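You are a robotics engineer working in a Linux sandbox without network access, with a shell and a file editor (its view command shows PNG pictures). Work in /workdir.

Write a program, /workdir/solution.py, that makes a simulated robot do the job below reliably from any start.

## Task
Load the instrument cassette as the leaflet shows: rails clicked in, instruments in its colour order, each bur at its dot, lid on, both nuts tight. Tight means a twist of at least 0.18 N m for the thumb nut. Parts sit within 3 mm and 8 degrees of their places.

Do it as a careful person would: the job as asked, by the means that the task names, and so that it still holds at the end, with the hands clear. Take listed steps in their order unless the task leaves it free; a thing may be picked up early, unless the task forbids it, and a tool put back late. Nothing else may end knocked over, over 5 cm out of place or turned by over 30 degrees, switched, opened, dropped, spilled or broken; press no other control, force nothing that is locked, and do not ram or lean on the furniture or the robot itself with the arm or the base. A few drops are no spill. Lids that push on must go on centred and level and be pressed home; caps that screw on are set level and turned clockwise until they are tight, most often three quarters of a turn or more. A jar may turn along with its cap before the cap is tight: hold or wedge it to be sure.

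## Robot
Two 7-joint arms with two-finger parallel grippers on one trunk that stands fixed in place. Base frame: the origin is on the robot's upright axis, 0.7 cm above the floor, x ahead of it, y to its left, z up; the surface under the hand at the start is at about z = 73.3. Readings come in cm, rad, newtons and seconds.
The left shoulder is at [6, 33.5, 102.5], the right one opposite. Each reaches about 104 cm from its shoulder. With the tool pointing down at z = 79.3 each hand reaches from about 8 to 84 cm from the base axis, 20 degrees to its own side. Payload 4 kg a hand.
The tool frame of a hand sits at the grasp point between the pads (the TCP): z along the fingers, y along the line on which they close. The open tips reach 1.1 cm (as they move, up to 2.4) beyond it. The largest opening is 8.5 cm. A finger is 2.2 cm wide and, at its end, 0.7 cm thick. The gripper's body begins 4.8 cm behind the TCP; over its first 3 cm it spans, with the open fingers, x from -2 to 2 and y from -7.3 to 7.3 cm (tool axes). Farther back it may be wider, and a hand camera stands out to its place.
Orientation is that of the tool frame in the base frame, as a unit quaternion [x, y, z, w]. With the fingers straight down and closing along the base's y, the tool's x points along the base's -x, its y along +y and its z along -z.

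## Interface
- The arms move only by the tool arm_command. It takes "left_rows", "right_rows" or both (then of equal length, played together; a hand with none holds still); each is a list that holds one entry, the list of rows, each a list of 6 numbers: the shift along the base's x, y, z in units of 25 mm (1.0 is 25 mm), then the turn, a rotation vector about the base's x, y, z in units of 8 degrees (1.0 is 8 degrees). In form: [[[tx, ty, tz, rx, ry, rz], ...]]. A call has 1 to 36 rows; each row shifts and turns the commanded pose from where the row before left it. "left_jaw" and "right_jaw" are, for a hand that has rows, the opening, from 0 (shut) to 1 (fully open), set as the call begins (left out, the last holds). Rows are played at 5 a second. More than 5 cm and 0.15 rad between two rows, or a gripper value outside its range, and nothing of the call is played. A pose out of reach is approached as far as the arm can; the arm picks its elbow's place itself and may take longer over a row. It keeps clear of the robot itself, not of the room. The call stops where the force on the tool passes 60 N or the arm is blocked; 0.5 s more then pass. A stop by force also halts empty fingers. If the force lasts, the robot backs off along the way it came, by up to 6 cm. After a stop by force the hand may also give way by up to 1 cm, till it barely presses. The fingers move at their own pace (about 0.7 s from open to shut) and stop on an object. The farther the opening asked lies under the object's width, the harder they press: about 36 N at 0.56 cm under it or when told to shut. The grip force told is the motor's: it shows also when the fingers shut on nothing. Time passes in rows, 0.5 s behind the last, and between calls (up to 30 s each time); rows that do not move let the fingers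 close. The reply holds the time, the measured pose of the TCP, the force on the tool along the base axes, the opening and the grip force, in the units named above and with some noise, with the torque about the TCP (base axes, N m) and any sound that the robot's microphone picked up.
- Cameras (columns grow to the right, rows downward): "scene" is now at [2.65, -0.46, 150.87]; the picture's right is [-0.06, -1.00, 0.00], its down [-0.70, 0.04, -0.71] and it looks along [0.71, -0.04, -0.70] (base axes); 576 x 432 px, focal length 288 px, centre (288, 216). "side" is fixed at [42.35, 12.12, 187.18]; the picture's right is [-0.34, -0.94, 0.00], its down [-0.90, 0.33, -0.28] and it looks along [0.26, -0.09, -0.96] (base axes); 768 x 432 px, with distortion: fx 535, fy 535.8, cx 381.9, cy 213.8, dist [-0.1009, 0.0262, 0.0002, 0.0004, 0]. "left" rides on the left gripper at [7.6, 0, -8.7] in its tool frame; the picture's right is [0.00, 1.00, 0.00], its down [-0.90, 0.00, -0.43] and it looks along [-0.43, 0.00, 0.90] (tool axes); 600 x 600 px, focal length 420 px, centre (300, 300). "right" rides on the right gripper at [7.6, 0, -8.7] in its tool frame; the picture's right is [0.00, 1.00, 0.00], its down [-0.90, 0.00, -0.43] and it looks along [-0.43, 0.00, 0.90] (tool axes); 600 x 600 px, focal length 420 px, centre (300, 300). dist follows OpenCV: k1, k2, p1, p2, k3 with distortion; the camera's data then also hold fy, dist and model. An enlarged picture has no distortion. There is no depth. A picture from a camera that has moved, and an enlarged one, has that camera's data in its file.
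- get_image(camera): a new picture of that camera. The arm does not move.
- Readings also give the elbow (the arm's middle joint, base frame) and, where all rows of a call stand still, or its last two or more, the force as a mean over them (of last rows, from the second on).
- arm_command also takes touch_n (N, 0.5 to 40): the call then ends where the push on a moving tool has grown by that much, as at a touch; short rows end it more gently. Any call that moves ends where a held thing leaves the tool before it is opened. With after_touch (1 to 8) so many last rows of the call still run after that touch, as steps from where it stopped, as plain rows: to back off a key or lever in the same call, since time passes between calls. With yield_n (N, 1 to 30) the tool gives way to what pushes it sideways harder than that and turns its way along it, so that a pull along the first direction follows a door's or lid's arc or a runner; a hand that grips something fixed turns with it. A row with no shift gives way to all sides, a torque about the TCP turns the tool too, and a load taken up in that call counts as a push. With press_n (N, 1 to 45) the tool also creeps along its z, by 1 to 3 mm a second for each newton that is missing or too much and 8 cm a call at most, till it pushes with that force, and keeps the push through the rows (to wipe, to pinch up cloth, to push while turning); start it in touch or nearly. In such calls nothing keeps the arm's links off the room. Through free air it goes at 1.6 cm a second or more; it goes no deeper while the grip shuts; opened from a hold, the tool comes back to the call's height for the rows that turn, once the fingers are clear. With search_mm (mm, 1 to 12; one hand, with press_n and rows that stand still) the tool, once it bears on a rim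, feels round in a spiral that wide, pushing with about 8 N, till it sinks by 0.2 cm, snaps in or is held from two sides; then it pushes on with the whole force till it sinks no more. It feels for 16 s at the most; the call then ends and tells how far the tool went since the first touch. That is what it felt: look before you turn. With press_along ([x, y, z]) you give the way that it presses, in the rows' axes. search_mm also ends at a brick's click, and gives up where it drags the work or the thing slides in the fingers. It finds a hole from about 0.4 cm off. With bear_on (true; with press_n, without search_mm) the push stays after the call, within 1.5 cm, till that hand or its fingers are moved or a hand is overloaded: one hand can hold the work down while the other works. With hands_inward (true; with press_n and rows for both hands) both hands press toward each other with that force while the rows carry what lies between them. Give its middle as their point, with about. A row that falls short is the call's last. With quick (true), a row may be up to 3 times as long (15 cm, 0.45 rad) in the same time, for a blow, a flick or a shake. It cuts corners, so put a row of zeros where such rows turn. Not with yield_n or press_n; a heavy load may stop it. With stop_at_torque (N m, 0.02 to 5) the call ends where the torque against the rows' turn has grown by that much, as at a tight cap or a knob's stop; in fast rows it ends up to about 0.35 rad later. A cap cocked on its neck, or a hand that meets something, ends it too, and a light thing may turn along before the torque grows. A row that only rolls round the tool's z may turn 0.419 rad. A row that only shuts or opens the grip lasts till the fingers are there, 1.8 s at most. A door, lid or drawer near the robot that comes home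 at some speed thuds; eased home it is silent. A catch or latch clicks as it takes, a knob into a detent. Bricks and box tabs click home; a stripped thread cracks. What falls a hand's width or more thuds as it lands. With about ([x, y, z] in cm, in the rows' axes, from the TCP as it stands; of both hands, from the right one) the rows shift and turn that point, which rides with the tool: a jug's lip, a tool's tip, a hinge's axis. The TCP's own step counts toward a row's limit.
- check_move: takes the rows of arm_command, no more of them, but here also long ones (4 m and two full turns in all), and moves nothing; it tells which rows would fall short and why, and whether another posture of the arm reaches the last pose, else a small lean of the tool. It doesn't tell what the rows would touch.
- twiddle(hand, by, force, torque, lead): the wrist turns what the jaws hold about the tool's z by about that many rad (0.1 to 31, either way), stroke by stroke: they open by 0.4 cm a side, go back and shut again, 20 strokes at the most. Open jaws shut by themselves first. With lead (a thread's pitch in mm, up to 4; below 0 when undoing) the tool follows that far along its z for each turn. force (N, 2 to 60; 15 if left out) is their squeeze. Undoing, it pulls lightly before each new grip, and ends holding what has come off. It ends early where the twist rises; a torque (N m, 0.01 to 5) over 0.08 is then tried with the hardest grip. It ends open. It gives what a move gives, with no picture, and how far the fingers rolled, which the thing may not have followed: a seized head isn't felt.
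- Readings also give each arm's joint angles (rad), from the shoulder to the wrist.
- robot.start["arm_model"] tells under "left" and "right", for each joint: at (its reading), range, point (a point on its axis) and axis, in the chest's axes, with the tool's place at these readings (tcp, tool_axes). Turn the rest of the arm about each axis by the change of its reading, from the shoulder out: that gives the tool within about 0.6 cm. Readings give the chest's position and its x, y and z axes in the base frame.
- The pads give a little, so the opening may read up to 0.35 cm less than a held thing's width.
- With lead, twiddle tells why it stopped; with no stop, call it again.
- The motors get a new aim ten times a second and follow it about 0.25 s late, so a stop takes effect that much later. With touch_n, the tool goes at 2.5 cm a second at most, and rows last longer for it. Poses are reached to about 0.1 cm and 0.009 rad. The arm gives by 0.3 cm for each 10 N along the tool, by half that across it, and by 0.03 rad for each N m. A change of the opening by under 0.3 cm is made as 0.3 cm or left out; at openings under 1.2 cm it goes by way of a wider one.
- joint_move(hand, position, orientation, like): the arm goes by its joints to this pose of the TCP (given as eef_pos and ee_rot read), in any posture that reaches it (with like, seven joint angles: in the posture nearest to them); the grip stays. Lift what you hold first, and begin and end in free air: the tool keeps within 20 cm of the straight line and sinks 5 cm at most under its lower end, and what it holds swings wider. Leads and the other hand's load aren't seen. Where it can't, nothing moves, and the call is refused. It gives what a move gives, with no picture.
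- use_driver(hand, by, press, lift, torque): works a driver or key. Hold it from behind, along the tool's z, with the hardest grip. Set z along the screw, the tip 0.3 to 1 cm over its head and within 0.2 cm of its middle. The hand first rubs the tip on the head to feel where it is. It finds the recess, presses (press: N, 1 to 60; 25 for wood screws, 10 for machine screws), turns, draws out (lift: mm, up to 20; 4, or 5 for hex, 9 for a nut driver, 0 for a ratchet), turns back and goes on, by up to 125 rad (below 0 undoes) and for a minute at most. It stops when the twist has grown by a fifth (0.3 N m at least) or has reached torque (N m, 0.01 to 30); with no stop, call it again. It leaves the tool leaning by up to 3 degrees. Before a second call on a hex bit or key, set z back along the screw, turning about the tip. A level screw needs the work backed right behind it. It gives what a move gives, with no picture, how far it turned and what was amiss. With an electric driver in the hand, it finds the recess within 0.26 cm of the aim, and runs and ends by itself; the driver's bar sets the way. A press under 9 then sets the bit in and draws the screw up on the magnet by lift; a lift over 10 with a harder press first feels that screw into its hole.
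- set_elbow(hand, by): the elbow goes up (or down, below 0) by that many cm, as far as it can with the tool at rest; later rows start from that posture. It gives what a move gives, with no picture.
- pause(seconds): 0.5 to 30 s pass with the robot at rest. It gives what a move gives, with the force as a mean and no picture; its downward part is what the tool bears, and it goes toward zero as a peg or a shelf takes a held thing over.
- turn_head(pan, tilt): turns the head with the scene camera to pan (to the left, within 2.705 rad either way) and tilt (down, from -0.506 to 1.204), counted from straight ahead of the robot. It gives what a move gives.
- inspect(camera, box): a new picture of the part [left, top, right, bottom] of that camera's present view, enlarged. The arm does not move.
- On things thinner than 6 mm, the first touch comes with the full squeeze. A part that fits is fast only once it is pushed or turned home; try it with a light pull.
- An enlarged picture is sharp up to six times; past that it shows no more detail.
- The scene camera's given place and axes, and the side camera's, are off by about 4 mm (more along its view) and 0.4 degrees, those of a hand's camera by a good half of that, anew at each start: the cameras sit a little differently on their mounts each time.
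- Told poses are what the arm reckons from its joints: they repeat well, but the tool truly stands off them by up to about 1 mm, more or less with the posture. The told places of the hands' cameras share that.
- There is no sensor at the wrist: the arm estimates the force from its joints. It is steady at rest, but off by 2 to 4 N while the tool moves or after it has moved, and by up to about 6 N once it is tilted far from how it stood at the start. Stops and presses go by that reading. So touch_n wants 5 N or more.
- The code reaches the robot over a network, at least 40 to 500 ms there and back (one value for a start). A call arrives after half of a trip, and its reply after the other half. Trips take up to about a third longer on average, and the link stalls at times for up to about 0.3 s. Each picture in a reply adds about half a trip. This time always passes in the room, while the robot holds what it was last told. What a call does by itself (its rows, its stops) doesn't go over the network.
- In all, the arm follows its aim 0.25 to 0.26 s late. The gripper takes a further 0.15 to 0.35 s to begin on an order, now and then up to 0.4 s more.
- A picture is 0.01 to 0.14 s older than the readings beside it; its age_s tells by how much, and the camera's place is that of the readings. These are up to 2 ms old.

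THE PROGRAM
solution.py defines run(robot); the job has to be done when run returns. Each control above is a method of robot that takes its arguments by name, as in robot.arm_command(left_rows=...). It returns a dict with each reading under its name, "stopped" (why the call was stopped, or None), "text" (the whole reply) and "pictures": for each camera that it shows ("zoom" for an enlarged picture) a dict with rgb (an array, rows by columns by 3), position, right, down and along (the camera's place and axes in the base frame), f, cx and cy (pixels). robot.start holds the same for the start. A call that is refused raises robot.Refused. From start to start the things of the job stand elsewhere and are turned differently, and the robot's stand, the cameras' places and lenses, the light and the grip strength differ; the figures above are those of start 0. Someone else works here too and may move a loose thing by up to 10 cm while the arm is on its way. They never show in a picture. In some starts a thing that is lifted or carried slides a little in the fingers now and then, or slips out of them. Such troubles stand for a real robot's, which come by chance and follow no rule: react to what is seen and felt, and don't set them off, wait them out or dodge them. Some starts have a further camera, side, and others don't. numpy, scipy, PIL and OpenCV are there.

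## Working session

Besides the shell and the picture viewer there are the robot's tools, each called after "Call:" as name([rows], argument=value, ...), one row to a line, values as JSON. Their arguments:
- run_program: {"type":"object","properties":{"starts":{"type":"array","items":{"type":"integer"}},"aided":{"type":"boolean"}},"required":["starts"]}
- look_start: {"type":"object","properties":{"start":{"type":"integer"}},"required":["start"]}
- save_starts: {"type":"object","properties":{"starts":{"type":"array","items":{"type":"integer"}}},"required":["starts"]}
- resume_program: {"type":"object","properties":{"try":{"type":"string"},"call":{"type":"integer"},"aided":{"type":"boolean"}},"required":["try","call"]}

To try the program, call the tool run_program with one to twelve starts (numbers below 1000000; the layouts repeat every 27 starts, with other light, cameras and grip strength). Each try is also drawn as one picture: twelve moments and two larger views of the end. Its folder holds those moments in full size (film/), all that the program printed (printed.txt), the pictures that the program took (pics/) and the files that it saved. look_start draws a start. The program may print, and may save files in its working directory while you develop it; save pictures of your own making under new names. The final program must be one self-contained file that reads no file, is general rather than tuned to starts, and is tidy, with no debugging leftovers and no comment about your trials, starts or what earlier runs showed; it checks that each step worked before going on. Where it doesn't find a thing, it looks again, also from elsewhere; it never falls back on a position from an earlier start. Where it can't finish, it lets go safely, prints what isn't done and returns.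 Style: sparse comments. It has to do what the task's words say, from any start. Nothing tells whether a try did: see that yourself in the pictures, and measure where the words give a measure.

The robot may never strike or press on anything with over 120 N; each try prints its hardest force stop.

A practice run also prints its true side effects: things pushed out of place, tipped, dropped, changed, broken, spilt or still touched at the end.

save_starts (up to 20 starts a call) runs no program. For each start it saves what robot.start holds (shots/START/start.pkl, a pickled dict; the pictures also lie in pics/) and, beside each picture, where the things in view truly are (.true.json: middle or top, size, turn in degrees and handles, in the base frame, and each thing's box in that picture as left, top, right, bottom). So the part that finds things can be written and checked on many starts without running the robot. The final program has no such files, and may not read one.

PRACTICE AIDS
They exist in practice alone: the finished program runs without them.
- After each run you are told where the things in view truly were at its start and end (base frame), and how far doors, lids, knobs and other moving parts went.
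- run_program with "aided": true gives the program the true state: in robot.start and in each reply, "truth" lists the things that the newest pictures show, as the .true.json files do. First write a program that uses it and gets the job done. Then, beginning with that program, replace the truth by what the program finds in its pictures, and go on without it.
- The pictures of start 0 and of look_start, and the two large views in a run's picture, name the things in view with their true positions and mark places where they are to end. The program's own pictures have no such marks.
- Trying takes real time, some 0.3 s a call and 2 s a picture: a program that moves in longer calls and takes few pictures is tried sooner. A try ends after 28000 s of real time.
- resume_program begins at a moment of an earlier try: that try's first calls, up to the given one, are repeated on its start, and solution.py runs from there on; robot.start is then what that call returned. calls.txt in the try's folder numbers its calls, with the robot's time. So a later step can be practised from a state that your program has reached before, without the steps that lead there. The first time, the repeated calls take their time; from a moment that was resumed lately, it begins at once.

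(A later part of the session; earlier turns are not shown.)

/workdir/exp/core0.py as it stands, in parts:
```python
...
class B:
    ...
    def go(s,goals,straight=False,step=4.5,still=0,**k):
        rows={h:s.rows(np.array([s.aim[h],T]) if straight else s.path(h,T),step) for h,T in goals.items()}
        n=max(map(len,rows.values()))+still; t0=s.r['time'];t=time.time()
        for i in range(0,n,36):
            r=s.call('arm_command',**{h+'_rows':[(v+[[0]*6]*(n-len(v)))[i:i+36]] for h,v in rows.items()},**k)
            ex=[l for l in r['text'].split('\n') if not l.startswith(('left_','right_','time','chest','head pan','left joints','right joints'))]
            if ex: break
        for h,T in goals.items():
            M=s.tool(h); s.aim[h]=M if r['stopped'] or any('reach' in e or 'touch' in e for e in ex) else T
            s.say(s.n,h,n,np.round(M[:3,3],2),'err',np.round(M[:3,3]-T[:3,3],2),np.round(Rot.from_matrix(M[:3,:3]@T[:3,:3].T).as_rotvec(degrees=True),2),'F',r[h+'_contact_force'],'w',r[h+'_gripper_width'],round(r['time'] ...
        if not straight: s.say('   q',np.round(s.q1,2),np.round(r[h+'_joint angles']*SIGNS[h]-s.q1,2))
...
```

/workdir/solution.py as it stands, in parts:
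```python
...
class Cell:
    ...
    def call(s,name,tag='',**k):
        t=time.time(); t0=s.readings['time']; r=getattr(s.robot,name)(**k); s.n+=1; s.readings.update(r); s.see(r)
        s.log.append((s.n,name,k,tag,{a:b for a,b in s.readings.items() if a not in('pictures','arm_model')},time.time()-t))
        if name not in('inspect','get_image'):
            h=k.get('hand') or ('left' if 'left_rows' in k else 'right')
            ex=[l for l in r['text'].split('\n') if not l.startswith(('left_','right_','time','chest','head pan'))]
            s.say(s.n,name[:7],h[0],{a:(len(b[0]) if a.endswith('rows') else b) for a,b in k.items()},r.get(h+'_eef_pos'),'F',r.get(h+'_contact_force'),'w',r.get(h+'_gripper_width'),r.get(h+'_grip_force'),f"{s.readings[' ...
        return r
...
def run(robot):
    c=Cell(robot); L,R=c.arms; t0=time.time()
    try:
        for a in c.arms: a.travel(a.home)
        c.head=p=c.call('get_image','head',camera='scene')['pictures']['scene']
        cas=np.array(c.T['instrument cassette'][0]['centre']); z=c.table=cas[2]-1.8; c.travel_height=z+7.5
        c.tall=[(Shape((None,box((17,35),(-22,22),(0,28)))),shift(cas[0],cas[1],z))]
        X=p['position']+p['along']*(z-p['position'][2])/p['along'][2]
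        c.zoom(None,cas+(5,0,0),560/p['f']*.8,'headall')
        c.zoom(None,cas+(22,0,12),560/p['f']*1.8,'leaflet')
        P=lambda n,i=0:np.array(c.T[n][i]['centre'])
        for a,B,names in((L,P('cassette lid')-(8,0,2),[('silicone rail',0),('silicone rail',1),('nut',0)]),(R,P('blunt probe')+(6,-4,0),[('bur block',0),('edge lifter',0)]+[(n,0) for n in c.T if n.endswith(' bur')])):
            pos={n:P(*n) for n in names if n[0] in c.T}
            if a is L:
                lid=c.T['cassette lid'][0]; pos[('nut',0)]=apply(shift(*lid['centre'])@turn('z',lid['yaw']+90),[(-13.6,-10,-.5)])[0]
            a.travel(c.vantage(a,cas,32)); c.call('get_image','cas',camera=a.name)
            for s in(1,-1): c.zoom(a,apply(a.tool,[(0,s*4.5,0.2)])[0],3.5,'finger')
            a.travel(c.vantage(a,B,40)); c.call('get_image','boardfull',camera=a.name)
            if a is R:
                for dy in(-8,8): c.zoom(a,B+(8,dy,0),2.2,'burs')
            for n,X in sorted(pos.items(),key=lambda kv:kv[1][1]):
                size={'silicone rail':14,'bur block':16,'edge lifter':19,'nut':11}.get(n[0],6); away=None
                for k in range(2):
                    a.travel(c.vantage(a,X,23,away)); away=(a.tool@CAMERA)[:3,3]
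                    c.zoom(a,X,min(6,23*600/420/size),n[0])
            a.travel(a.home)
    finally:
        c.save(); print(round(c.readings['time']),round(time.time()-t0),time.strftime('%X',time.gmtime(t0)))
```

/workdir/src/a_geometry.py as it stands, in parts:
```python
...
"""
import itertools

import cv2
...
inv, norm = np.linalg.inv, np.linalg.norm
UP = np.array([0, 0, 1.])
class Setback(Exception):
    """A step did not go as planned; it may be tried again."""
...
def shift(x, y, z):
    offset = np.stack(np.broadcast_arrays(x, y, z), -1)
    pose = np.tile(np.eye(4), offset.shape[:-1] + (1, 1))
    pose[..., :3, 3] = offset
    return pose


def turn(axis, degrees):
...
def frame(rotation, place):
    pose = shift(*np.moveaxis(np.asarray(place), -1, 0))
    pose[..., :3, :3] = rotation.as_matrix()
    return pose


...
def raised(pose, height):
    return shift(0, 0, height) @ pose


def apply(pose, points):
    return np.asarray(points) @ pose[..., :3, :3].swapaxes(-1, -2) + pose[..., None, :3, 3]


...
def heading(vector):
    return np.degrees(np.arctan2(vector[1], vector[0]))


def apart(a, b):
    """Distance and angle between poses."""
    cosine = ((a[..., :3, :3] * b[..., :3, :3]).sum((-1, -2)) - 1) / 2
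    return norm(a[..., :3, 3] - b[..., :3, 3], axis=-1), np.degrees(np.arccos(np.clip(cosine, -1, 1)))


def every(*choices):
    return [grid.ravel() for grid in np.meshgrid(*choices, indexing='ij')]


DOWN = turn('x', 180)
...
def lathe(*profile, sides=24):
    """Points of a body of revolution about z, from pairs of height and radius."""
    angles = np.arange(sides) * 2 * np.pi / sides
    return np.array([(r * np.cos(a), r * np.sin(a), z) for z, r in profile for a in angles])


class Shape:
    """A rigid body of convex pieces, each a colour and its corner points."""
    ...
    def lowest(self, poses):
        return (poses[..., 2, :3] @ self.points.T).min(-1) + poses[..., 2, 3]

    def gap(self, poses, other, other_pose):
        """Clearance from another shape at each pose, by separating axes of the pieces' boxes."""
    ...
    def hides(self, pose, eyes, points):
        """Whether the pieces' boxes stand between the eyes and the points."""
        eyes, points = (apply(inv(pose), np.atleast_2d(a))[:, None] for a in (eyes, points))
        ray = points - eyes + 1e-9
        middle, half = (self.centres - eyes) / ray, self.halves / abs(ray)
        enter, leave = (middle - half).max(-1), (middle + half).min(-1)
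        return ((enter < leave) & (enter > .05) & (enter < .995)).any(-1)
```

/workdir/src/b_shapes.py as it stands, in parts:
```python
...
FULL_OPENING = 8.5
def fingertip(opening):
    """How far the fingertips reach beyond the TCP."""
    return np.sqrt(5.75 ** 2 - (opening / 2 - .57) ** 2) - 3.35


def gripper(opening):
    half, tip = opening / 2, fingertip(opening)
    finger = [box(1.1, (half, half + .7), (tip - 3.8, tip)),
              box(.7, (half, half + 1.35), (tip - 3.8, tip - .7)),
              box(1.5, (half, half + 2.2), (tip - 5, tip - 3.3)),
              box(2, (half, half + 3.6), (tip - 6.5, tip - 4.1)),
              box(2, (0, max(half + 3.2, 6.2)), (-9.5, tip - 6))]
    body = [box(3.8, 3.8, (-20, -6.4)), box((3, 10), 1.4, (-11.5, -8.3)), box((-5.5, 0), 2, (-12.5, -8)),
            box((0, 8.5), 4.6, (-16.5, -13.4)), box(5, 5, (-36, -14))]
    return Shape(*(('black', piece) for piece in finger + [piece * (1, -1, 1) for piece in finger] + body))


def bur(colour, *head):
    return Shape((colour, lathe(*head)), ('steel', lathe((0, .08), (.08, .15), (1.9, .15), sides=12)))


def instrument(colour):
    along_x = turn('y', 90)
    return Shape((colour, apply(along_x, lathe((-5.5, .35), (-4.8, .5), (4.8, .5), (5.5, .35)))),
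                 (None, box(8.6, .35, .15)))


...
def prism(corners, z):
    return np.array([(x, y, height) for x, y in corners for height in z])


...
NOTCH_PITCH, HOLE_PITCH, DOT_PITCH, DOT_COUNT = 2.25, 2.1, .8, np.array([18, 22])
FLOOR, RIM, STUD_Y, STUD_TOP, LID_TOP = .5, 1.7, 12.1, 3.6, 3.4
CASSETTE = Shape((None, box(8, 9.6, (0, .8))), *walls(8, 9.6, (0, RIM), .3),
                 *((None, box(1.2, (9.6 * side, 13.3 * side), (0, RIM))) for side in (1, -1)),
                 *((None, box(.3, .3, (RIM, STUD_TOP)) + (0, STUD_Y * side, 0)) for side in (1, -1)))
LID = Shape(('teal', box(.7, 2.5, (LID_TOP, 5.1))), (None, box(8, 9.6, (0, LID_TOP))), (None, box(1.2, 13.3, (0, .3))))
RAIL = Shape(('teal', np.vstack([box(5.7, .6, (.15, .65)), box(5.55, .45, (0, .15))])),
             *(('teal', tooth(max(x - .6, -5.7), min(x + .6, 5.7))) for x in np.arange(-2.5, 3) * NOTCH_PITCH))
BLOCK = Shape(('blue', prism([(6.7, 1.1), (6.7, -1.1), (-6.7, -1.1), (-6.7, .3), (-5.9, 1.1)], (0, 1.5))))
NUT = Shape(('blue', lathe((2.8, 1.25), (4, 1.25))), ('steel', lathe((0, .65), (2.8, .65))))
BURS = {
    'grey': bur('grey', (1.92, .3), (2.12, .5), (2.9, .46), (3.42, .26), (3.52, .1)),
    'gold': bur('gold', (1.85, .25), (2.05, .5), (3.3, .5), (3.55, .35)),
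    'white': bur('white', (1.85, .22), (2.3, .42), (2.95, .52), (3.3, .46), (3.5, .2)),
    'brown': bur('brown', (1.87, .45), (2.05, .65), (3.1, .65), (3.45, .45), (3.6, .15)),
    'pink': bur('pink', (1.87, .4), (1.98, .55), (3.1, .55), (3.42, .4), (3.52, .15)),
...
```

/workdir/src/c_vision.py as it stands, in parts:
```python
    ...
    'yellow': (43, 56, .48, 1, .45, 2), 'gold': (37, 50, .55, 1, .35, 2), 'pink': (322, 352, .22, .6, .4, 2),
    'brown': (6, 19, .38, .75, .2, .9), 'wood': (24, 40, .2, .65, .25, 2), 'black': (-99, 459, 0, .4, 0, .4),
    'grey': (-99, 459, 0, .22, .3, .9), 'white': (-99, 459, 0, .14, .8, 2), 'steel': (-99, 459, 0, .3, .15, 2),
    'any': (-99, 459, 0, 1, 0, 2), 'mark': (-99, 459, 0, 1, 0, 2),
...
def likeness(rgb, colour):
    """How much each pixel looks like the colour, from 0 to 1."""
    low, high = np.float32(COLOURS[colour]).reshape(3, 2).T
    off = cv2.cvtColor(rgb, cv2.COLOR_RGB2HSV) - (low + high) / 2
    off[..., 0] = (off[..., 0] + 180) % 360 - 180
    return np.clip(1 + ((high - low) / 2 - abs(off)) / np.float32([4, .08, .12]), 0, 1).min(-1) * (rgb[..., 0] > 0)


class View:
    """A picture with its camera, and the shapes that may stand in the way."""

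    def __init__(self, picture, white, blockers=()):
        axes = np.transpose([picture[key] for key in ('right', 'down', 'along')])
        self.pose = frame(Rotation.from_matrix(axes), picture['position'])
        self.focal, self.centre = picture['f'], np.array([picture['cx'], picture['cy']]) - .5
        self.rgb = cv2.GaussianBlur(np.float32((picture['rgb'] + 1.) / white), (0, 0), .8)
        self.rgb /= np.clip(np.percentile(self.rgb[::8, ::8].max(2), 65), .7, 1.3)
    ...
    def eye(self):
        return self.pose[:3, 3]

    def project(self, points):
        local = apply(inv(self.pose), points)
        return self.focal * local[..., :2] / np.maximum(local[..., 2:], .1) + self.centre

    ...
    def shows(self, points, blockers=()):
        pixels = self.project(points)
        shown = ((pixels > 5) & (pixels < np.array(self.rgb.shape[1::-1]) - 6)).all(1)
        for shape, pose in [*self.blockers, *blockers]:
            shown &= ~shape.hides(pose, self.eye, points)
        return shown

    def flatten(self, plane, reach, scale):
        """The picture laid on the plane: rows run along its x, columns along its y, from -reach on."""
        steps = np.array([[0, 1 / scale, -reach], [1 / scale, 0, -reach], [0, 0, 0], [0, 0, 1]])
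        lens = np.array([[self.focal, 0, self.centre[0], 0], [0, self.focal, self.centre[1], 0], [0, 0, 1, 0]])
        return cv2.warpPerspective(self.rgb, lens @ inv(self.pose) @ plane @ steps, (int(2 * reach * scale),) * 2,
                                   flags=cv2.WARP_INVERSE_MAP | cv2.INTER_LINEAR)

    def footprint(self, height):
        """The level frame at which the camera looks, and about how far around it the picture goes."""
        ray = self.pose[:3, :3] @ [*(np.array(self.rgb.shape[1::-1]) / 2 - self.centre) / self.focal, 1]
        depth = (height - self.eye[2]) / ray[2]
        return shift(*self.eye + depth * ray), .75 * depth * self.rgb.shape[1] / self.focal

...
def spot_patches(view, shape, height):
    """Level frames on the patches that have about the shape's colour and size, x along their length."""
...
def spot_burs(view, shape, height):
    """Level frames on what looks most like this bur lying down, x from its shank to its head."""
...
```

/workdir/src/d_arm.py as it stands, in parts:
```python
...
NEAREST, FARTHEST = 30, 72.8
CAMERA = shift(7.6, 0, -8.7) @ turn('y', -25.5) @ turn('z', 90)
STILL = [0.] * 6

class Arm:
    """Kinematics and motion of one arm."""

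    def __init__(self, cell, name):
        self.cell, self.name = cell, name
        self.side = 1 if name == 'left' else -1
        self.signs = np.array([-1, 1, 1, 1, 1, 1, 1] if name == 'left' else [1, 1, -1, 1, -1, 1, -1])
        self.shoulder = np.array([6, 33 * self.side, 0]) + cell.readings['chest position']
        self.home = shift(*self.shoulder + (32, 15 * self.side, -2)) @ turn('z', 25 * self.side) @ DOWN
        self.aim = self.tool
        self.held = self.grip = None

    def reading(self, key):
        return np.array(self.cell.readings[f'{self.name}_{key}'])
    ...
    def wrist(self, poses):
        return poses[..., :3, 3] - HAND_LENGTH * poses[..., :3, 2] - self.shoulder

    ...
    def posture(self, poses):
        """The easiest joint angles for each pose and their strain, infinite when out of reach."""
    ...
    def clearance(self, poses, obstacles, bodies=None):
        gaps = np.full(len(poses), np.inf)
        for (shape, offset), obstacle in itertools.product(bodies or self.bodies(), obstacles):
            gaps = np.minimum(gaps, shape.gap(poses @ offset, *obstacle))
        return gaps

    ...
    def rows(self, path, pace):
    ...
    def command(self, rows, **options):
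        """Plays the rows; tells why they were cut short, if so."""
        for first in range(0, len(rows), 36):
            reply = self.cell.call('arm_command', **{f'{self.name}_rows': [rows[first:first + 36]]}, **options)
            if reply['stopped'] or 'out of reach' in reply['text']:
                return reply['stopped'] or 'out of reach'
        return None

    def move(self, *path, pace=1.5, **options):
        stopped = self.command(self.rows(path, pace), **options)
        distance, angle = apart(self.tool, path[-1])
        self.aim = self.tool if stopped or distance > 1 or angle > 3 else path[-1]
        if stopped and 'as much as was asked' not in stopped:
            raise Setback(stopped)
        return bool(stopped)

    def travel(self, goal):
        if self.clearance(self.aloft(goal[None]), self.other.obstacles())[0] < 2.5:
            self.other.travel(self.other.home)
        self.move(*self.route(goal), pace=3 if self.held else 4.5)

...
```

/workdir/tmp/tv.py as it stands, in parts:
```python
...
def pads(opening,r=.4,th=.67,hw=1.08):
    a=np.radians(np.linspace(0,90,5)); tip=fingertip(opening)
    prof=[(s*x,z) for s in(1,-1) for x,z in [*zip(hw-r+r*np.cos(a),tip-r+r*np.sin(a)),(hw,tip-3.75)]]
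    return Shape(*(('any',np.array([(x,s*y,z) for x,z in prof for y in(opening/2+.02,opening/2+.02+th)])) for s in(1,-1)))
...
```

```bash
cd /workdir && python3 - <<'E'
s=open('src/c_vision.py').read()
s=s.replace("""    def flatten(self, plane, reach, scale):
        \"\"\"The picture laid on the plane: rows run along its x, columns along its y, from -reach on.\"\"\"
""","""    def without(self, things):
        \"\"\"A copy in which the hands and these shapes are blacked out.\"\"\"
        view = copy.copy(self)
        view.rgb = self.rgb.copy()
        for shape, pose in [*self.blockers, *things]:
            for _, corners in shape.pieces:
                if apply(inv(self.pose) @ pose, corners)[:, 2].min() > 3:
                    cv2.fillConvexPoly(view.rgb, cv2.convexHull(np.int32(self.project(apply(pose, corners)))), 0)
        return view

    def flatten(self, plane, reach, scale):
        \"\"\"The picture laid on the plane: rows run along its x, columns along its y, from -reach on.\"\"\"
""")
s=s.replace("""        return shift(*self.eye + depth * ray), .75 * depth * self.rgb.shape[1] / self.focal""","""        return shift(*self.eye + depth * ray), .62 * depth * self.rgb.shape[1] / self.focal""")
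s=s.replace("""'black': (-99, 459, 0, .4, 0, .4),""","""'black': (-99, 459, 0, .4, 0, .38),""")
s=s.replace("""'grey': (-99, 459, 0, .22, .3, .9), 'white': (-99, 459, 0, .14, .8, 2),""","""'grey': (-99, 459, 0, .3, .4, .88), 'white': (-99, 459, 0, .16, .8, 2),""")
s=s.replace("""class View:""","""def table_colour(picture):
    pixels = picture['rgb'][::4, ::4].reshape(-1, 3).astype(float)
    return np.median(pixels[(np.ptp(pixels, axis=1) < .2 * pixels.max(1)) & (pixels.max(1) > 90)], axis=0)


class View:""")
open('src/c_vision.py','w').write(s)
s=open('src/a_geometry.py').read()
s=s.replace("import itertools\n","import copy\nimport itertools\n")
s=s.replace("""def apart(a, b):""","""def levelled(pose):
    return shift(*pose[:3, 3]) @ turn('z', heading(pose[:3, 0]))


def apart(a, b):""")
open('src/a_geometry.py','w').write(s)
s=open('src/b_shapes.py').read()
s=s.replace("(tip - 3.8, tip - .7))","(tip - 3.8, tip - .9))")
s=s.replace("""def bur(colour""","""def pads(opening):
    \"\"\"The finger pads as the hand's camera sees them, with rounded tips.\"\"\"
    arc, tip = np.linspace(0, np.pi / 2, 5), fingertip(opening)
    profile = [*zip(.68 + .4 * np.cos(arc), tip - .4 + .4 * np.sin(arc)), (1.08, tip - 3.75)]
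    pad = np.array([(side * x, opening / 2 + y, z) for x, z in profile for side in (1, -1) for y in (.02, .69)])
    return Shape(('any', pad), ('any', pad * (1, -1, 1)))


def bur(colour""")
s=s.replace("""BLOCK = Shape(('blue', prism([(6.7, 1.1), (6.7, -1.1), (-6.7, -1.1), (-6.7, .3), (-5.9, 1.1)], (0, 1.5))))
NUT = Shape(('blue', lathe((2.8, 1.25), (4, 1.25))), ('steel', lathe((0, .65), (2.8, .65))))
""","""BLOCK_HOLES = 5.65 - HOLE_PITCH * np.arange(6)
BLOCK = Shape(('blue', prism([(6.7, 1.1), (6.7, -1.1), (-6.7, -1.1), (-6.7, .3), (-5.9, 1.1)], (0, 1.5))),
              *(('mark', lathe((1.5, .26)) + (x, .75, 0)) for x in BLOCK_HOLES))
NUT = Shape(('blue', lathe((2.8, 1.26), (4, 1.26))), ('any', lathe((0, .65), (2.8, .65))), ('mark', lathe((4, .35))))
LEAFLET = Shape(('any', box((0, .1), 21, (0, 29.8))))
PLAIN_BOARD = Shape(('wood', box(13.4, 13.3, (0, .8))))
TOOL_BOARD = Shape(('wood', box(13.15, 13.1, (0, .8))), ('wood', box((10.05, 12.25), 12.5, (.8, 2))),
                   *((None, box((-12.65, 6.55), (y - .45, y + .45), (.8, 1.5))) for y in (-.6, 7.4)),
                   *((None, box(.3, .45, (1.5, 2.5)) + (x + side - 3.05, y, 0))
                     for x, side, y in zip(*every(range(-8, 9, 4), (-.8, .8), (-.6, 7.4)))))
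RACK_HOLES = shift(11.15, np.arange(-10.5, 11, 4.2), .8)
""")
open('src/b_shapes.py','w').write(s)
s=open('src/d_arm.py').read()
s=s.replace("""        stopped = self.command(self.rows(path, pace), **options)""","""        stopped = self.command(self.rows(path, pace) + [STILL] * int(min(3, 1 + pace)), **options)""")
s=s.replace("""        self.held = self.grip = None
""","""        self.held = self.grip = None
        self.camera = Camera(cell, name, self)
""")
s=s.replace("""class Arm:""","""class Camera:
    def __init__(self, cell, name, arm=None):
        self.cell, self.name, self.arm = cell, name, arm
        self.white = self.whole = None
        self.correction = np.eye(4)

    def look(self, target=None, size=None):
        \"\"\"A view of everything, or an enlarged one of so many cm around the target.\"\"\"
        if target is None:
            picture = self.cell.call('get_image', camera=self.name)['pictures'][self.name]
        else:
            whole = copy.copy(self.whole or self.look())
            if self.arm:
                whole.pose = self.arm.tool @ CAMERA
            full = np.array(whole.rgb.shape[1::-1])
            half = full / 2 * np.clip(size * whole.scale(target) / full[0], 1 / 6, .99)
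            centre = np.clip(whole.project([target])[0], half, full - half)
            picture = self.cell.call('inspect', camera=self.name,
                                     box=np.r_[centre - half, centre + half].tolist())['pictures']['zoom']
        if self.white is None:
            self.white = table_colour(picture)
        view = View(picture, self.white, [arm.obstacles()[0] for arm in self.cell.arms])
        view.pose = view.pose @ self.correction
        if target is None:
            self.whole = view
        return view


class Arm:""")
open('src/d_arm.py','w').write(s)
E
cat > src/e_parts.py <<'E'


# ---------------------------------------------------------------- how each part is held and seated

GRASP = np.dtype([('pose', float, (4, 4)), ('width', float), ('opening', float), ('give', float), ('cost', float)])
ALL_ROUND = np.arange(0, 360, 15)


def grasps(pinches, width, opening, give, cost):
    """Grasps in a part's frame. A pinch lies between the fingertips; give is how much higher it may be taken."""
    table = np.zeros(len(pinches), GRASP)
    table['pose'] = pinches @ shift(0, 0, -fingertip(width))
    table['width'], table['opening'], table['give'], table['cost'] = width, opening, give, cost
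    return table


def from_above(width, opening, floor, give, places=(0,), yaws=(0, 180), leans=(0, 10, 20, 30, 40), cost=0):
    """Grasps of an upright part that reach down to that height on it."""
    x, yaw, lean = every(places, yaws, np.union1d(leans, np.negative(leans)))
    height = floor + 1.1 * abs(np.sin(np.radians(lean)))
    return grasps(shift(x, 0, height) @ turn('z', yaw) @ turn('y', lean) @ DOWN, width, opening, give,
                  cost + abs(x) / 3 + (lean / 25) ** 2)


def from_aside(radius, height, opening, give, slants=(0, 20, 28, 36, 44), cost=0):
    """Grasps of a round part lying down. Slanted ones take it with the pads' lower corners."""
    roll, way, slant = every(ALL_ROUND, (1, -1), np.union1d(slants, np.negative(slants)))
    slide = .62 * way * np.sign(slant) * (radius < 1)
    depth = (radius - (1.1 - abs(slide)) * abs(np.sin(np.radians(slant)))) / np.cos(np.radians(slant))
    pinches = shift(0, 0, height) @ turn('z', roll) @ turn('y', way * (90 - slant)) @ DOWN @ shift(slide, 0, depth)
    return grasps(pinches, 2 * radius, opening, give, cost + (slant / 50) ** 2)


class Thing:
    def __init__(self, name, shape, pose=None):
        self.name, self.shape, self.pose = name, shape, pose

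    @property
    def centre(self):
        return apply(self.pose, [self.shape.middle])[0]


class Part(Thing):
    """Something to be loaded. Its seat is its final pose in the cassette's frame."""

    long_axis = 0                                 # which of its own axes that is
    lies = np.eye(4)[None]                        # the ways in which it may be found lying
    rests = np.eye(4)[None]                       # the ways in which it may be put down, best first
    symmetries = np.eye(4)[None]
    spread = (.3, .3, .6, 12, 4, 2)               # how far a first guess of its pose may be off
    entry = .4                                    # how far over its seat it is still free

    def __init__(self, name, shape, seat=None):
        super().__init__(name, shape)
        self.seat, self.seated = seat, False

    def tidy(self, pose):
        """Of the poses that look the same, the one that the grasps are written for."""
        return pose


class Rail(Part):
    lies = turn('x', np.arange(-135, 181, 45))
    rests = turn('x', [0, 90, -90])
    symmetries = turn('z', [0, 180])

    def __init__(self, name, y):
        super().__init__(name, RAIL, shift(-1.69, y, FLOOR))
        x, side, yaw = every((0, -NOTCH_PITCH, NOTCH_PITCH), (1, -1), (1, -1))
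        in_notches = (shift(x, -.6 * side, 1.8) @ turn('x', 45 * side) @ turn('z', 90 * yaw) @ DOWN
                      @ shift(-.2 * side * yaw, 0, .7))
        flat = from_above(1.8, 2.8, -.45, .4, places=(0, -3, 3), cost=1)
        self.grasps = np.concatenate([from_above(1.2, 2.2, .45, .3, places=(0, -1.1, 1.1, -3.4, 3.4)),
                                      grasps(in_notches, 3.45, 3.78, .15, 1 + abs(x) / 2), flat, flat])
        rolls = np.repeat(shift(0, 0, .9) @ self.rests[1:], len(flat), axis=0)
        self.grasps['pose'][-len(rolls):] = rolls @ self.grasps['pose'][-len(rolls):]


class Block(Part):
    lies = turn('z', [0, 180] * 4) @ turn('x', np.repeat([0, 90, 180, 270], 2))

    def __init__(self):
        super().__init__('bur block', BLOCK, shift(5.8, -.4, FLOOR) @ turn('z', 90))
        self.grasps = from_above(2.2, 3.2, .45, .3, places=(0, -2, 2, -4, 4))


class Instrument(Part):
    spread = (.3, .3, .6, 0, 3, 2)
    entry = 1.2

    def __init__(self, colour):
        super().__init__(f'{colour} instrument', instrument(colour))
        self.colour = colour
        self.grasps = from_above(1, 2, -.4, .15, places=(0, -1.5, 1.5))

    def tidy(self, pose):
        along = pose[:3, 0] * (1 if pose[1, 0] > 0 else -1)
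        return shift(*pose[:3, 3]) @ turn('z', heading(along)) @ turn('y', -np.degrees(np.arcsin(along[2])))


class Round(Part):
    long_axis = 2
    symmetries = turn('z', ALL_ROUND)

    def tidy(self, pose):
        tilt = np.degrees(np.arccos(np.clip(pose[2, 2], -1, 1)))
        return shift(*pose[:3, 3]) @ turn('z', heading(pose[:3, 2])) @ turn('y', tilt)


class Bur(Round):
    lies = rests = turn('y', [90])
    spread = (.15, .15, .7, 0, 8, 5)
    entry = 1.3

    def __init__(self, colour):
        super().__init__(f'{colour} bur', BURS[colour])
        self.colour = colour
        head, radius = self.shape.pieces[0][1], self.shape.halves[0, 0]
        widest = head[head[:, 0] > radius - .065, 2].mean()
        roll, way = every(ALL_ROUND, (90, -90))
        self.grasps = np.concatenate([
            from_above(2 * radius, 2 * radius + 1, 2, .3, yaws=ALL_ROUND),
            from_aside(radius, widest, 2 * radius + 1, .3),
            from_aside(radius, widest, 2 * radius + .4, .3, cost=1),
            grasps(shift(0, 0, 1.77) @ turn('z', roll) @ turn('x', way) @ shift(0, 0, .45), 3.5, 4.5, .4, 3)])


class Lid(Part):
    entry = STUD_TOP - RIM

    def __init__(self):
        super().__init__('lid', LID, shift(0, 0, RIM))
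        self.grasps = np.concatenate([from_above(1.4, 3, LID_TOP + .2, 0),
                                      from_above(5, 6.4, LID_TOP + .2, 0, yaws=(90, 270), cost=.5)])


class Nut(Round):
    lies = turn('y', [0, 77, -77, 180])
    rests = turn('y', [0, 90])
    spread = (.4, .4, 1, 3, 3, 5)
    entry = 1.7

    def __init__(self, name, y):
        super().__init__(name, NUT, shift(0, y, RIM + .3))
        self.grasps = np.concatenate([from_above(2.5, 3.6, 3.25, 0, yaws=ALL_ROUND, leans=(0,)),
                                      from_aside(1.25, 3.4, 3.6, .8, cost=1)])
E
cat > src/f_cell.py <<'E'


# ---------------------------------------------------------------- the workplace: finding things

ROUGH_TABLE = 73.3
INSTRUMENT_COLOURS = ('red', 'orange', 'yellow', 'green', 'purple')


class Cell:
    """What is known of the table and the things on it, and how it is found out."""

    def __init__(self, robot):
        self.robot, self.readings = robot, dict(robot.start)
        self.arms = [Arm(self, 'left'), Arm(self, 'right')]
        self.head = Camera(self, 'scene')
        self.table = ROUGH_TABLE
        self.cassette, self.leaflet = Thing('cassette', CASSETTE), Thing('leaflet', LEAFLET)
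        self.boards = [Thing('plain board', PLAIN_BOARD), Thing('tool board', TOOL_BOARD)]
        self.rails = [Rail('right rail', -4), Rail('left rail', 4)]
        self.block, self.lid = Block(), Lid()
        self.instruments = [Instrument(colour) for colour in INSTRUMENT_COLOURS]
        self.burs = [Bur(colour) for colour in BURS]
        self.nuts = [Nut('left nut', STUD_Y), Nut('right nut', -STUD_Y)]

    @property
    def parts(self):
        return [*self.rails, self.block, *self.instruments, *self.burs, self.lid, *self.nuts]

    @property
    def travel_height(self):
        return self.table + 8

    def call(self, control, **arguments):
        reply = getattr(self.robot, control)(**arguments)
        self.readings.update(reply)
        return reply

    def obstacles(self, *but):
        but += tuple(arm.held for arm in self.arms)
        return [(thing.shape, thing.pose) for thing in [self.cassette, self.leaflet, *self.boards, *self.parts]
                if thing.pose is not None and thing not in but]

    def tall_things(self):
        return [] if self.leaflet.pose is None else [(LEAFLET, self.leaflet.pose)]

    def nearest_arm(self, point):
        return min(self.arms, key=lambda arm: norm(point - arm.shoulder))

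    def best_stance(self, arm, poses, costs, points, obstacles):
        """The cheapest of the tool poses that the arm can take freely and that shows it the points."""
        joints, strain = arm.posture(poses)
        costs = costs + strain + .4 * abs(joints - arm.joints).max(1)
        hand = gripper(arm.opening)
        costs[hand.lowest(poses) < self.travel_height - 1] = np.inf
        best, least = None, np.inf
        for i in np.argsort(costs)[:400]:
            if costs[i] >= least:
                break
            camera = poses[i] @ CAMERA
            local = apply(inv(camera), points)
            hidden = (abs(local[:, :2]) > .68 * local[:, 2:]).any(1)
            for shape, pose in [(hand, poses[i]), *obstacles]:
                hidden |= shape.hides(pose, camera[:3, 3], points)
            if costs[i] + 6 * hidden.mean() < least and arm.clearance(poses[i:i + 1], obstacles)[0] > 3:
                best, least = poses[i], costs[i] + 6 * hidden.mean()
        if best is None:
            raise Setback('there is no place to look from')
        return best

    @staticmethod
    def stances(target, distances, elevations):
        """Tool poses whose cameras have the target in the part of the picture that the fingers leave free."""
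        distance, elevation, azimuth, roll = every(distances, elevations, ALL_ROUND, ALL_ROUND[::2])
        cameras = (shift(*target) @ turn('z', azimuth) @ turn('y', 90 - elevation) @ DOWN @ shift(0, 0, -distance)
                   @ turn('z', roll) @ turn('x', -12))
        return cameras @ inv(CAMERA), abs(distance / distances[0] - 1) * 3 + abs(elevation - elevations[0]) / 20

    def go_over(self, arm, target, distance, points=None):
        poses, costs = self.stances(target, (distance, 1.2 * distance), (90, 80, 70, 60, 50))
        points = [target] if points is None else points
        arm.travel(self.best_stance(arm, poses, costs, points, self.tall_things()), FULL_OPENING)

    def survey(self):
        for arm in self.arms:
            arm.travel(arm.home)
        overview = self.find_boards()
        between = np.mean([board.centre for board in self.boards], axis=0)
        for arm, board in zip(self.arms, self.boards):
            self.find_cassette(arm, between if self.cassette.pose is None else self.cassette.centre)
            self.calibrate(arm)
            if self.leaflet.pose is None:
                self.find_leaflet(overview)
            self.survey_board(arm, board)

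    def find_boards(self):
        pan, tilt = self.readings['head pan, tilt']
        for aside in (0, .35, -.35):
            if aside:
                self.call('turn_head', pan=pan + aside, tilt=tilt)
            plane = self.head.look().footprint(self.table + 1)[0]
            view = self.head.look(plane[:3, 3] + (5, 0, 0), 140)
            scale, reach = 5, 70
            wood = np.uint8(likeness(view.flatten(plane, reach, scale), 'wood') > .5)
            wood = cv2.morphologyEx(cv2.medianBlur(wood, 5), cv2.MORPH_CLOSE, np.ones((3 * scale,) * 2))
            squares = [plane @ shift(x / scale - reach, y / scale - reach, -1) @ turn('z', (45 - angle) % 90 - 45)
                       for (y, x), sides, angle in map(cv2.minAreaRect, cv2.findContours(
                           wood, cv2.RETR_EXTERNAL, cv2.CHAIN_APPROX_SIMPLE)[0])
                       if 20 * scale < min(sides) and max(sides) < 33 * scale]
            if len(squares) >= 2:
                squares = sorted(squares, key=lambda pose: apart(pose, plane)[0])[:2]
                for board, pose in zip(self.boards, sorted(squares, key=lambda pose: -pose[1, 3])):
                    board.pose = pose
                return view
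        raise Setback('the boards with the parts are not in sight')

    def find_cassette(self, arm, near):
        for x, y in ((0, 0), (-10, 0), (0, -10), (0, 10), (8, 0)):
            place = shift(near[0] + x, near[1] + y, self.table)
            self.go_over(arm, place[:3, 3], 30, apply(place, box(11, 11, 0)))
            pose = fit_grid(arm.camera.look(), place, FLOOR, reach=20)
            if pose is not None and abs(pose[2, 3] - self.table) < 3.2:
                self.cassette.pose = pose
                return
        raise Setback('the cassette is not in sight')

    def calibrate(self, arm):
        """Corrects the camera's mount, so that it shows the fingers where they are and the cassette level."""
        tool, camera = arm.tool, arm.camera
        views = [camera.look(apply(tool, [(0, 4.5 * side, .2)])[0], 5.5) for side in (1, -1)]
        for view in views:
            view.blockers = []
        seen, share = fit(pads(arm.opening), tool, views, (.25, .25, .3, 0, 0, 0))
        if share < .6:
            raise Setback(f'the {arm.name} camera does not show its fingers')
        tip = apply(tool, [UP])[0]
        level = frame(Rotation.from_rotvec(np.cross(self.cassette.pose[:3, 2], UP)), tip) @ shift(*-tip)
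        change = level @ tool @ inv(seen)
        camera.correction = camera.correction @ inv(views[0].pose) @ change @ views[0].pose
        self.cassette.pose = levelled(change @ self.cassette.pose)
        self.table = self.cassette.pose[2, 3]

    def find_leaflet(self, view):
        foot = shift(*self.cassette.pose[:3, 3] + (24, 0, .3))
        fits = [fit(LEAFLET, foot @ shift(0, y, 0) @ turn('y', 30), [view], (4, 5, .1, 0, 1.5, 6), foot)
                for y in (-5, 0, 5, 10)]
        self.leaflet.pose = max(fits, key=lambda result: result[1])[0]

    def survey_board(self, arm, board):
        board.pose[2, 3] = self.table
        self.go_over(arm, board.centre, 38, apply(board.pose, box(16, 16, 0)))
        view = arm.camera.look()
        board.pose = max((fit(board.shape, board.pose, [view], (1, 1, .05, 0, 0, 2)) for _ in range(2)),
                         key=lambda result: result[1])[0]
        for part in self.parts:
            if part.pose is None and part not in self.burs:
                pose = self.guess(part, view, board.centre)
                if pose is not None and apart(pose, board.pose)[0] < 30:
                    part.pose = pose
        if board.shape is TOOL_BOARD:
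            for place in apply(board.pose, [(10, 8, 1), (10, -8, 1)]):
                view = arm.camera.look(place, 24)
                for part in self.burs:
                    if part.pose is None:
                        part.pose = self.guess(part, view, place)

    def starts(self, part, view):
        """Rough poses at which the view may show the part, with how far off each may be."""
        shape, others = part.shape, [other for other in self.parts if other is not part and other.pose is not None]
        if isinstance(part, Bur):
            clutter = [(other.shape, other.pose) for other in others if other not in self.burs] + self.tall_things()
            if part.colour in ('grey', 'white') and norm(view.footprint(self.table)[0][:3, 3] - self.cassette.centre) > 10:
                clutter.append((CASSETTE, self.cassette.pose))
            spots = spot_burs(view.without(clutter), shape, self.table + 1.1)
            for hole in self.boards[1].pose @ RACK_HOLES:
                if self.has_colour(part, hole, view):
                    yield hole, hole, (.2, .2, .1, 1, 1, 0)
        else:
            spots = spot_patches(view, shape, self.table + shape.centres[0, 2] + 1)
            spots = [spot for spot in spots if all(other.shape is not shape or norm(other.centre[:2] - spot[:2, 3]) > 2
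                                                   for other in others)]
        for spot in spots:
            for lying in part.lies:
                yield spot @ lying @ shift(*-(shape.centres[0] if shape is NUT else shape.middle)), spot, part.spread

    @staticmethod
    def has_colour(part, pose, view):
        head = apply(pose, part.shape.centres[:1])
        if not view.shows(head)[0]:
            return False
        tint = view.tint(head[0], .4)
        shade = 'black' if tint.max() < .45 else 'grey' if tint.max() < .93 else 'white'
        return likeness(tint, part.colour).item() > .4 and part.colour not in {'black', 'grey', 'white'} - {shade}

    def guess(self, part, view, near, second=None):
        """The part's pose from a view, or two, or None."""
        if part is self.lid:
            for spot in spot_patches(view, LID, self.table + 5):
                start = raised(spot, -4.6) @ turn('z', -90 if spot[1, 0] > 0 else 90)
                pose = fit_grid(view, start, LID_TOP)
                if pose is not None and apart(pose, start)[0] < 2:
                    return pose
            return None
        best, most = None, -np.inf
        views = [view] if second is None else [view, second]
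        for start, axes, spread in self.starts(part, view):
            blockers = [(TOOL_BOARD, self.boards[1].pose)] * (start is axes)
            pose, share = fit(part.shape, start, views, spread, axes, blockers)
            merit = share - .003 * norm(axes[:3, 3] - near)
            if share > .6 and merit > most and (part not in self.burs or self.has_colour(part, pose, view)):
                best, most = part.tidy(pose), merit
        return best

    def examine(self, part):
        """Measures the part, about where it is believed to be, from two places of a camera."""
        arm, size = self.nearest_arm(part.centre), 2 * part.shape.radius + 4
        corners = apply(part.pose, part.shape.points[::5])
        self.go_over(arm, part.centre, max(22, 1.1 * size), corners)
        view = arm.camera.look(part.centre, size)
        pose = self.guess(part, view, part.centre)
        if pose is None:
            part.pose = self.guess(part, arm.camera.look(part.centre, size + 20), part.centre)
            return False
        part.pose = pose
        if part is not self.lid:
            angle, length = every(ALL_ROUND, (11, 8))
            steps = turn('z', heading(pose[:3, part.long_axis]) + angle)[:, :3, 0] * length[:, None]
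            costs = abs(np.cos(np.radians(angle))) * 1.5 - length / 5
            arm.travel(self.best_stance(arm, shift(*steps.T) @ arm.aim, costs, apply(raised(pose, .3), part.shape.points[::5]),
                                        self.obstacles(part)))
            part.pose = self.guess(part, view, part.centre, arm.camera.look(part.centre, size))
        return part.pose is not None

    def locate(self, part):
        near = self.cassette.centre if part.pose is None else part.centre
        for _ in range(3):
            if part.pose is not None and self.examine(part):
                return
        middle = np.mean([board.centre for board in self.boards], axis=0)
        places = middle + np.transpose(every((-22, -4, 14), np.arange(-50, 51, 20), 0))
        for place in sorted(places, key=lambda place: norm(place - near)):
            arm = self.nearest_arm(place)
            self.go_over(arm, place, 32, place + box(10, 10, 0))
            part.pose = self.guess(part, arm.camera.look(place, 26 + 2 * part.shape.radius), place)
            if part.pose is not None and self.examine(part):
                return
        raise Setback(f'the {part.name} is not in sight')
E
cat > src/g_plan.py <<'E'


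# ---------------------------------------------------------------- choosing grasps

MARGIN, HOVER = .12, 2.5


@dataclass
class Plan:
    cost: float
    arm: Arm
    grasp: np.void
    tool: np.ndarray                              # where the hand takes the part
    goal: np.ndarray                              # where the part goes


class Planner:
    def __init__(self, cell, part):
        self.cell, self.part = cell, part
        self.obstacles = cell.obstacles(part)

    def clear(self, tools, opening):
        hand = gripper(opening)
        free = hand.lowest(tools) > self.cell.table - .01
        for obstacle in self.obstacles:
            free[free] = hand.gap(raised(tools[free], MARGIN), *obstacle) > MARGIN - .01
        return free

    @staticmethod
    def effort(arm, tools):
        lean = np.degrees(np.arccos(np.clip(-tools[:, 2, 2], -1, 1)))
        effort = np.where(lean < 72, (lean / 55) ** 4, np.inf)
        possible = (lean < 72) & (norm(arm.wrist(tools), axis=1) < FARTHEST)
        effort[~possible] = np.inf
        effort[possible] += arm.posture(tools[possible])[1]
        return effort

    def picks(self, arm, pose):
        """The grasps by which the arm can take the part at that pose, each as deep as it goes."""
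        table = self.part.grasps.copy()
        tools = pose @ table['pose']
        table['cost'] += self.effort(arm, tools) + 8 * tools[:, 2, 1] ** 2
        pending, done = np.isfinite(table['cost']) & (abs(tools[:, 2, 1]) < .6), np.zeros(len(table), bool)
        for share in (0, .25, .5, .75, 1):
            for opening in np.unique(table['opening'][pending]):
                tried = np.flatnonzero(pending & (table['opening'] == opening))
                higher = raised(tools[tried], share * table['give'][tried])
                free = self.clear(higher, opening)
                table['pose'][tried[free]] = inv(pose) @ higher[free]
                table['cost'][tried[free]] += 2 * share ** 2
                pending[tried[free]], done[tried[free]] = False, True
        return table[done]

    def carry(self, arm, pose, picks, goals, coaxial=False):
        """The best way of taking the part by one of the picks and letting go of it at one of the goals."""
        if coaxial:
            picks = picks[picks['pose'][:, 2, 2] < -.999]
        pick, goal = every(np.arange(len(picks)), np.arange(len(goals)))
        tools = goals[goal] @ picks['pose'][pick]
        costs = picks['cost'][pick] + self.effort(arm, tools)
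        order = np.argsort(costs)[:np.isfinite(costs).sum()]
        for first in range(0, len(order), 40):
            batch = order[first:first + 40]
            widths, free = picks['width'][pick[batch]], np.zeros(len(batch), bool)
            for width in np.unique(widths):
                free[widths == width] = self.clear(tools[batch[widths == width]], width + RELEASE)
            if free.any():
                i = batch[free][0]
                return Plan(costs[i], arm, picks[pick[i]], pose @ picks['pose'][pick[i]], goals[goal[i]])
        return None

    def direct(self, pose):
        """The best plan that takes the part from that pose to its seat."""
        part = self.part
        goals = raised(self.cell.cassette.pose @ part.seat, part.let_go) @ part.symmetries
        plans = [self.carry(arm, pose, self.picks(arm, pose), goals, isinstance(part, Nut)) for arm in self.cell.arms]
        return min(filter(None, plans), key=lambda plan: plan.cost, default=None)

    def free_places(self):
        """Bare places of the table in front of the work, nearest first."""
        cell, radius = self.cell, self.part.shape.radius
        front = min(board.centre[0] for board in cell.boards) - 16 - radius
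        x, y = every((front, front - 3), cell.cassette.centre[1] + np.arange(-30, 31, 10))
        places = shift(x, y, cell.table)
        room = Shape((None, box(radius + 1, radius + 1, (0, 3))))
        for obstacle in self.obstacles:
            places = places[room.gap(places, *obstacle) > 0]
        places = places[np.unique(places[:, 1, 3], return_index=True)[1]]
        return sorted(places, key=lambda place: apart(place, self.part.pose)[0] + apart(place, cell.cassette.pose)[0])

    def staged(self, pose):
        """The best plan that puts the part down where it can then be taken to its seat."""
        part, best = self.part, None
        picks = [(arm, self.picks(arm, pose)) for arm in self.cell.arms]
        for place in self.free_places():
            for (rank, rest), yaw in itertools.product(enumerate(part.rests), ALL_ROUND[::3]):
                resting = turn('z', yaw) @ rest @ shift(*-part.shape.middle)
                resting = place @ raised(resting, -part.shape.lowest(resting))
                goals = resting @ (part.symmetries if isinstance(part, Round) else np.eye(4)[None])
                plans = [self.carry(arm, pose, table, raised(goals, .05)) for arm, table in picks]
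                plan = min(filter(None, plans), key=lambda plan: plan.cost, default=None)
                if plan and (not best or plan.cost + rank < best.cost):
                    onward = self.direct(resting)
                    plan.cost += rank + (onward.cost if onward else 50)
                    best = plan if not best or plan.cost < best.cost else best
            if best and best.cost < 50:
                break
        return best
E
sed -i 's/^import itertools$/import itertools\nfrom dataclasses import dataclass/' src/a_geometry.py
sed -i 's/^MARGIN, HOVER = .12, 2.5/MARGIN, HOVER, RELEASE = .12, 2.5, .4/' src/g_plan.py
python3 - <<'E'
s=open('/workdir/src/e_parts.py').read()
s=s.replace("""is still free
""","""is still free
    let_go = 0                                    # how far over its seat the fingers may have to leave it
""")
s=s.replace("    entry = 1.3\n","    entry, let_go = 1.3, .4\n")
open('/workdir/src/e_parts.py','w').write(s)
E
cat > exp/dev.py <<'E'


import pickle, time, traceback, functools
OUT = open('out.txt', 'w'); LOG = []; FITS = []; TRUTH = {}; DEPTH = [0]; NPIC = [0]
np.set_printoptions(precision=2, suppress=True, linewidth=200)
def say(*a): print(' ' * DEPTH[0], *a, file=OUT, flush=True)
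def vec(T): return None if T is None else ' '.join(f'{x:.2f}' for x in T[:3, 3]) + ' |' + ' '.join(f'{x:.1f}' for x in Rotation.from_matrix(T[:3, :3]).as_euler('xyz', degrees=True))
import warnings; warnings.filterwarnings('ignore', 'Gimbal')
def short(a):
    if isinstance(a, np.ndarray) and a.shape == (4, 4): return '<' + vec(a) + '>'
    if isinstance(a, Plan): return f"Plan({a.arm.name} c{a.cost:.1f} w{a.grasp['width']:.1f} g<{vec(a.grasp['pose'])}> t<{vec(a.tool)}> to<{vec(a.goal @ a.grasp['pose'])}>)"
    if hasattr(a, 'name'): return a.name
    if isinstance(a, View): return f'V{a.id}'
    if isinstance(a, (list, tuple)): return '[' + ','.join(map(short, a[:4])) + ']'
    if isinstance(a, (float, np.floating)): return f'{a:.2f}'
    return str(a)[:50].replace('\n', '')
_call = Cell.call
def call(s, name, **k):
    t = time.time(); r = _call(s, name, **k)
    T = {}
    for x in r.get('truth') or []: T.setdefault(x['name'], []).append(x)
    TRUTH.update(T)
    LOG.append((len(LOG) + 1, name, k, '', {a: b for a, b in s.readings.items() if a not in ('pictures', 'arm_model')}, time.time() - t))
    if name in ('inspect', 'get_image'): NPIC[0] += 1
    else:
        h = k.get('hand') or ('left' if 'left_rows' in k else 'right')
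        ex = [l for l in r['text'].split('\n') if not l.startswith(('left_', 'right_', 'time', 'chest', 'head pan', 'left joints', 'right joints')) and 'mean' not in l]
        say(f'  #{len(LOG)} {s.readings["time"]:.0f}s', h[0], *(f'{a.replace(h + "_", "")}={len(b[0]) if a.endswith("rows") else short(b)}' for a, b in k.items()), np.array(r.get(h + '_eef_pos')), 'F', np.array(r.get(h + '_contact_force')), 'w', r.get(h + '_gripper_width'), r.get(h + '_grip_force'), *ex)
    return r
Cell.call = call
_vi = View.__init__
def vi(s, picture, white, *a): _vi(s, picture, white, *a); s.id = NPIC[0] - 1; s.white = white
View.__init__ = vi
def pack(v): return dict(id=v.id, white=v.white, pose=v.pose, blockers=[(b.pieces, p) for b, p in v.blockers])
_fit = fit
def fit(shape, pose, views, spread, axes=None, blockers=()):
    r = _fit(shape, pose, views, spread, axes, blockers)
    FITS.append(dict(call=len(LOG), shape=shape.pieces, pose=pose, views=[pack(v) for v in views], spread=spread, axes=axes, blockers=[(b.pieces, p) for b, p in blockers], out=r))
    say(f'    ~fit{len(FITS) - 1}', shape.pieces[0][0], short(views), short(r))
    return r
_fg = fit_grid
def fit_grid(view, pose, height, **k):
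    r = _fg(view, pose, height, **k)
    FITS.append(dict(call=len(LOG), grid=height, pose=pose, views=[pack(view)], k=k, out=r))
    say(f'  grid{len(FITS) - 1}', short(view), short(r), '' if r is None else 'd' + short(inv(pose) @ r))
    return r
def trace(cls, *names):
    for n in names:
        if not hasattr(cls, n): continue
        def w(f, n=n):
            @functools.wraps(f)
            def g(s, *a, **k):
                say('>', n, *map(short, a)); DEPTH[0] += 1; t = time.time()
                try: r = f(s, *a, **k)
                except Setback as e: say('!! Setback', e); raise
                finally: DEPTH[0] -= 1
                if r is not None: say('<', n, short(r), f'{time.time() - t:.1f}s')
                return r
            return g
        setattr(cls, n, w(getattr(cls, n)))
trace(Cell, 'survey', 'examine', 'locate', 'guess', 'read_leaflet', 'read_dots')
if 'Job' in globals(): trace(Job, *[n for n, f in vars(Job).items() if not n.startswith('_') and type(f).__name__ == 'function'])
def dump():
    pickle.dump(LOG, open('log.pkl', 'wb')); pickle.dump(FITS, open('fits.pkl', 'wb'))
def guarded(f):
    def run(robot):
        try: f(robot)
        except Exception: say(traceback.format_exc()); print(traceback.format_exc()[-400:])
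        finally: dump()
    return run
E
cat > build.sh <<'E'
#!/bin/sh
# ./build.sh            -> dev build of the real run();  ./build.sh exp/x.py -> dev build with experiment's run();  ./build.sh final
cd /workdir
if [ "$1" = final ]; then cat src/[a-z]_*.py > solution.py
else (cat src/[a-z]_*.py exp/dev.py $1; echo; echo 'run = guarded(run)') > solution.py; fi
python3 -c "compile(open('solution.py').read(),'solution.py','exec')"
E
chmod +x build.sh
```

```text
(no output)
```

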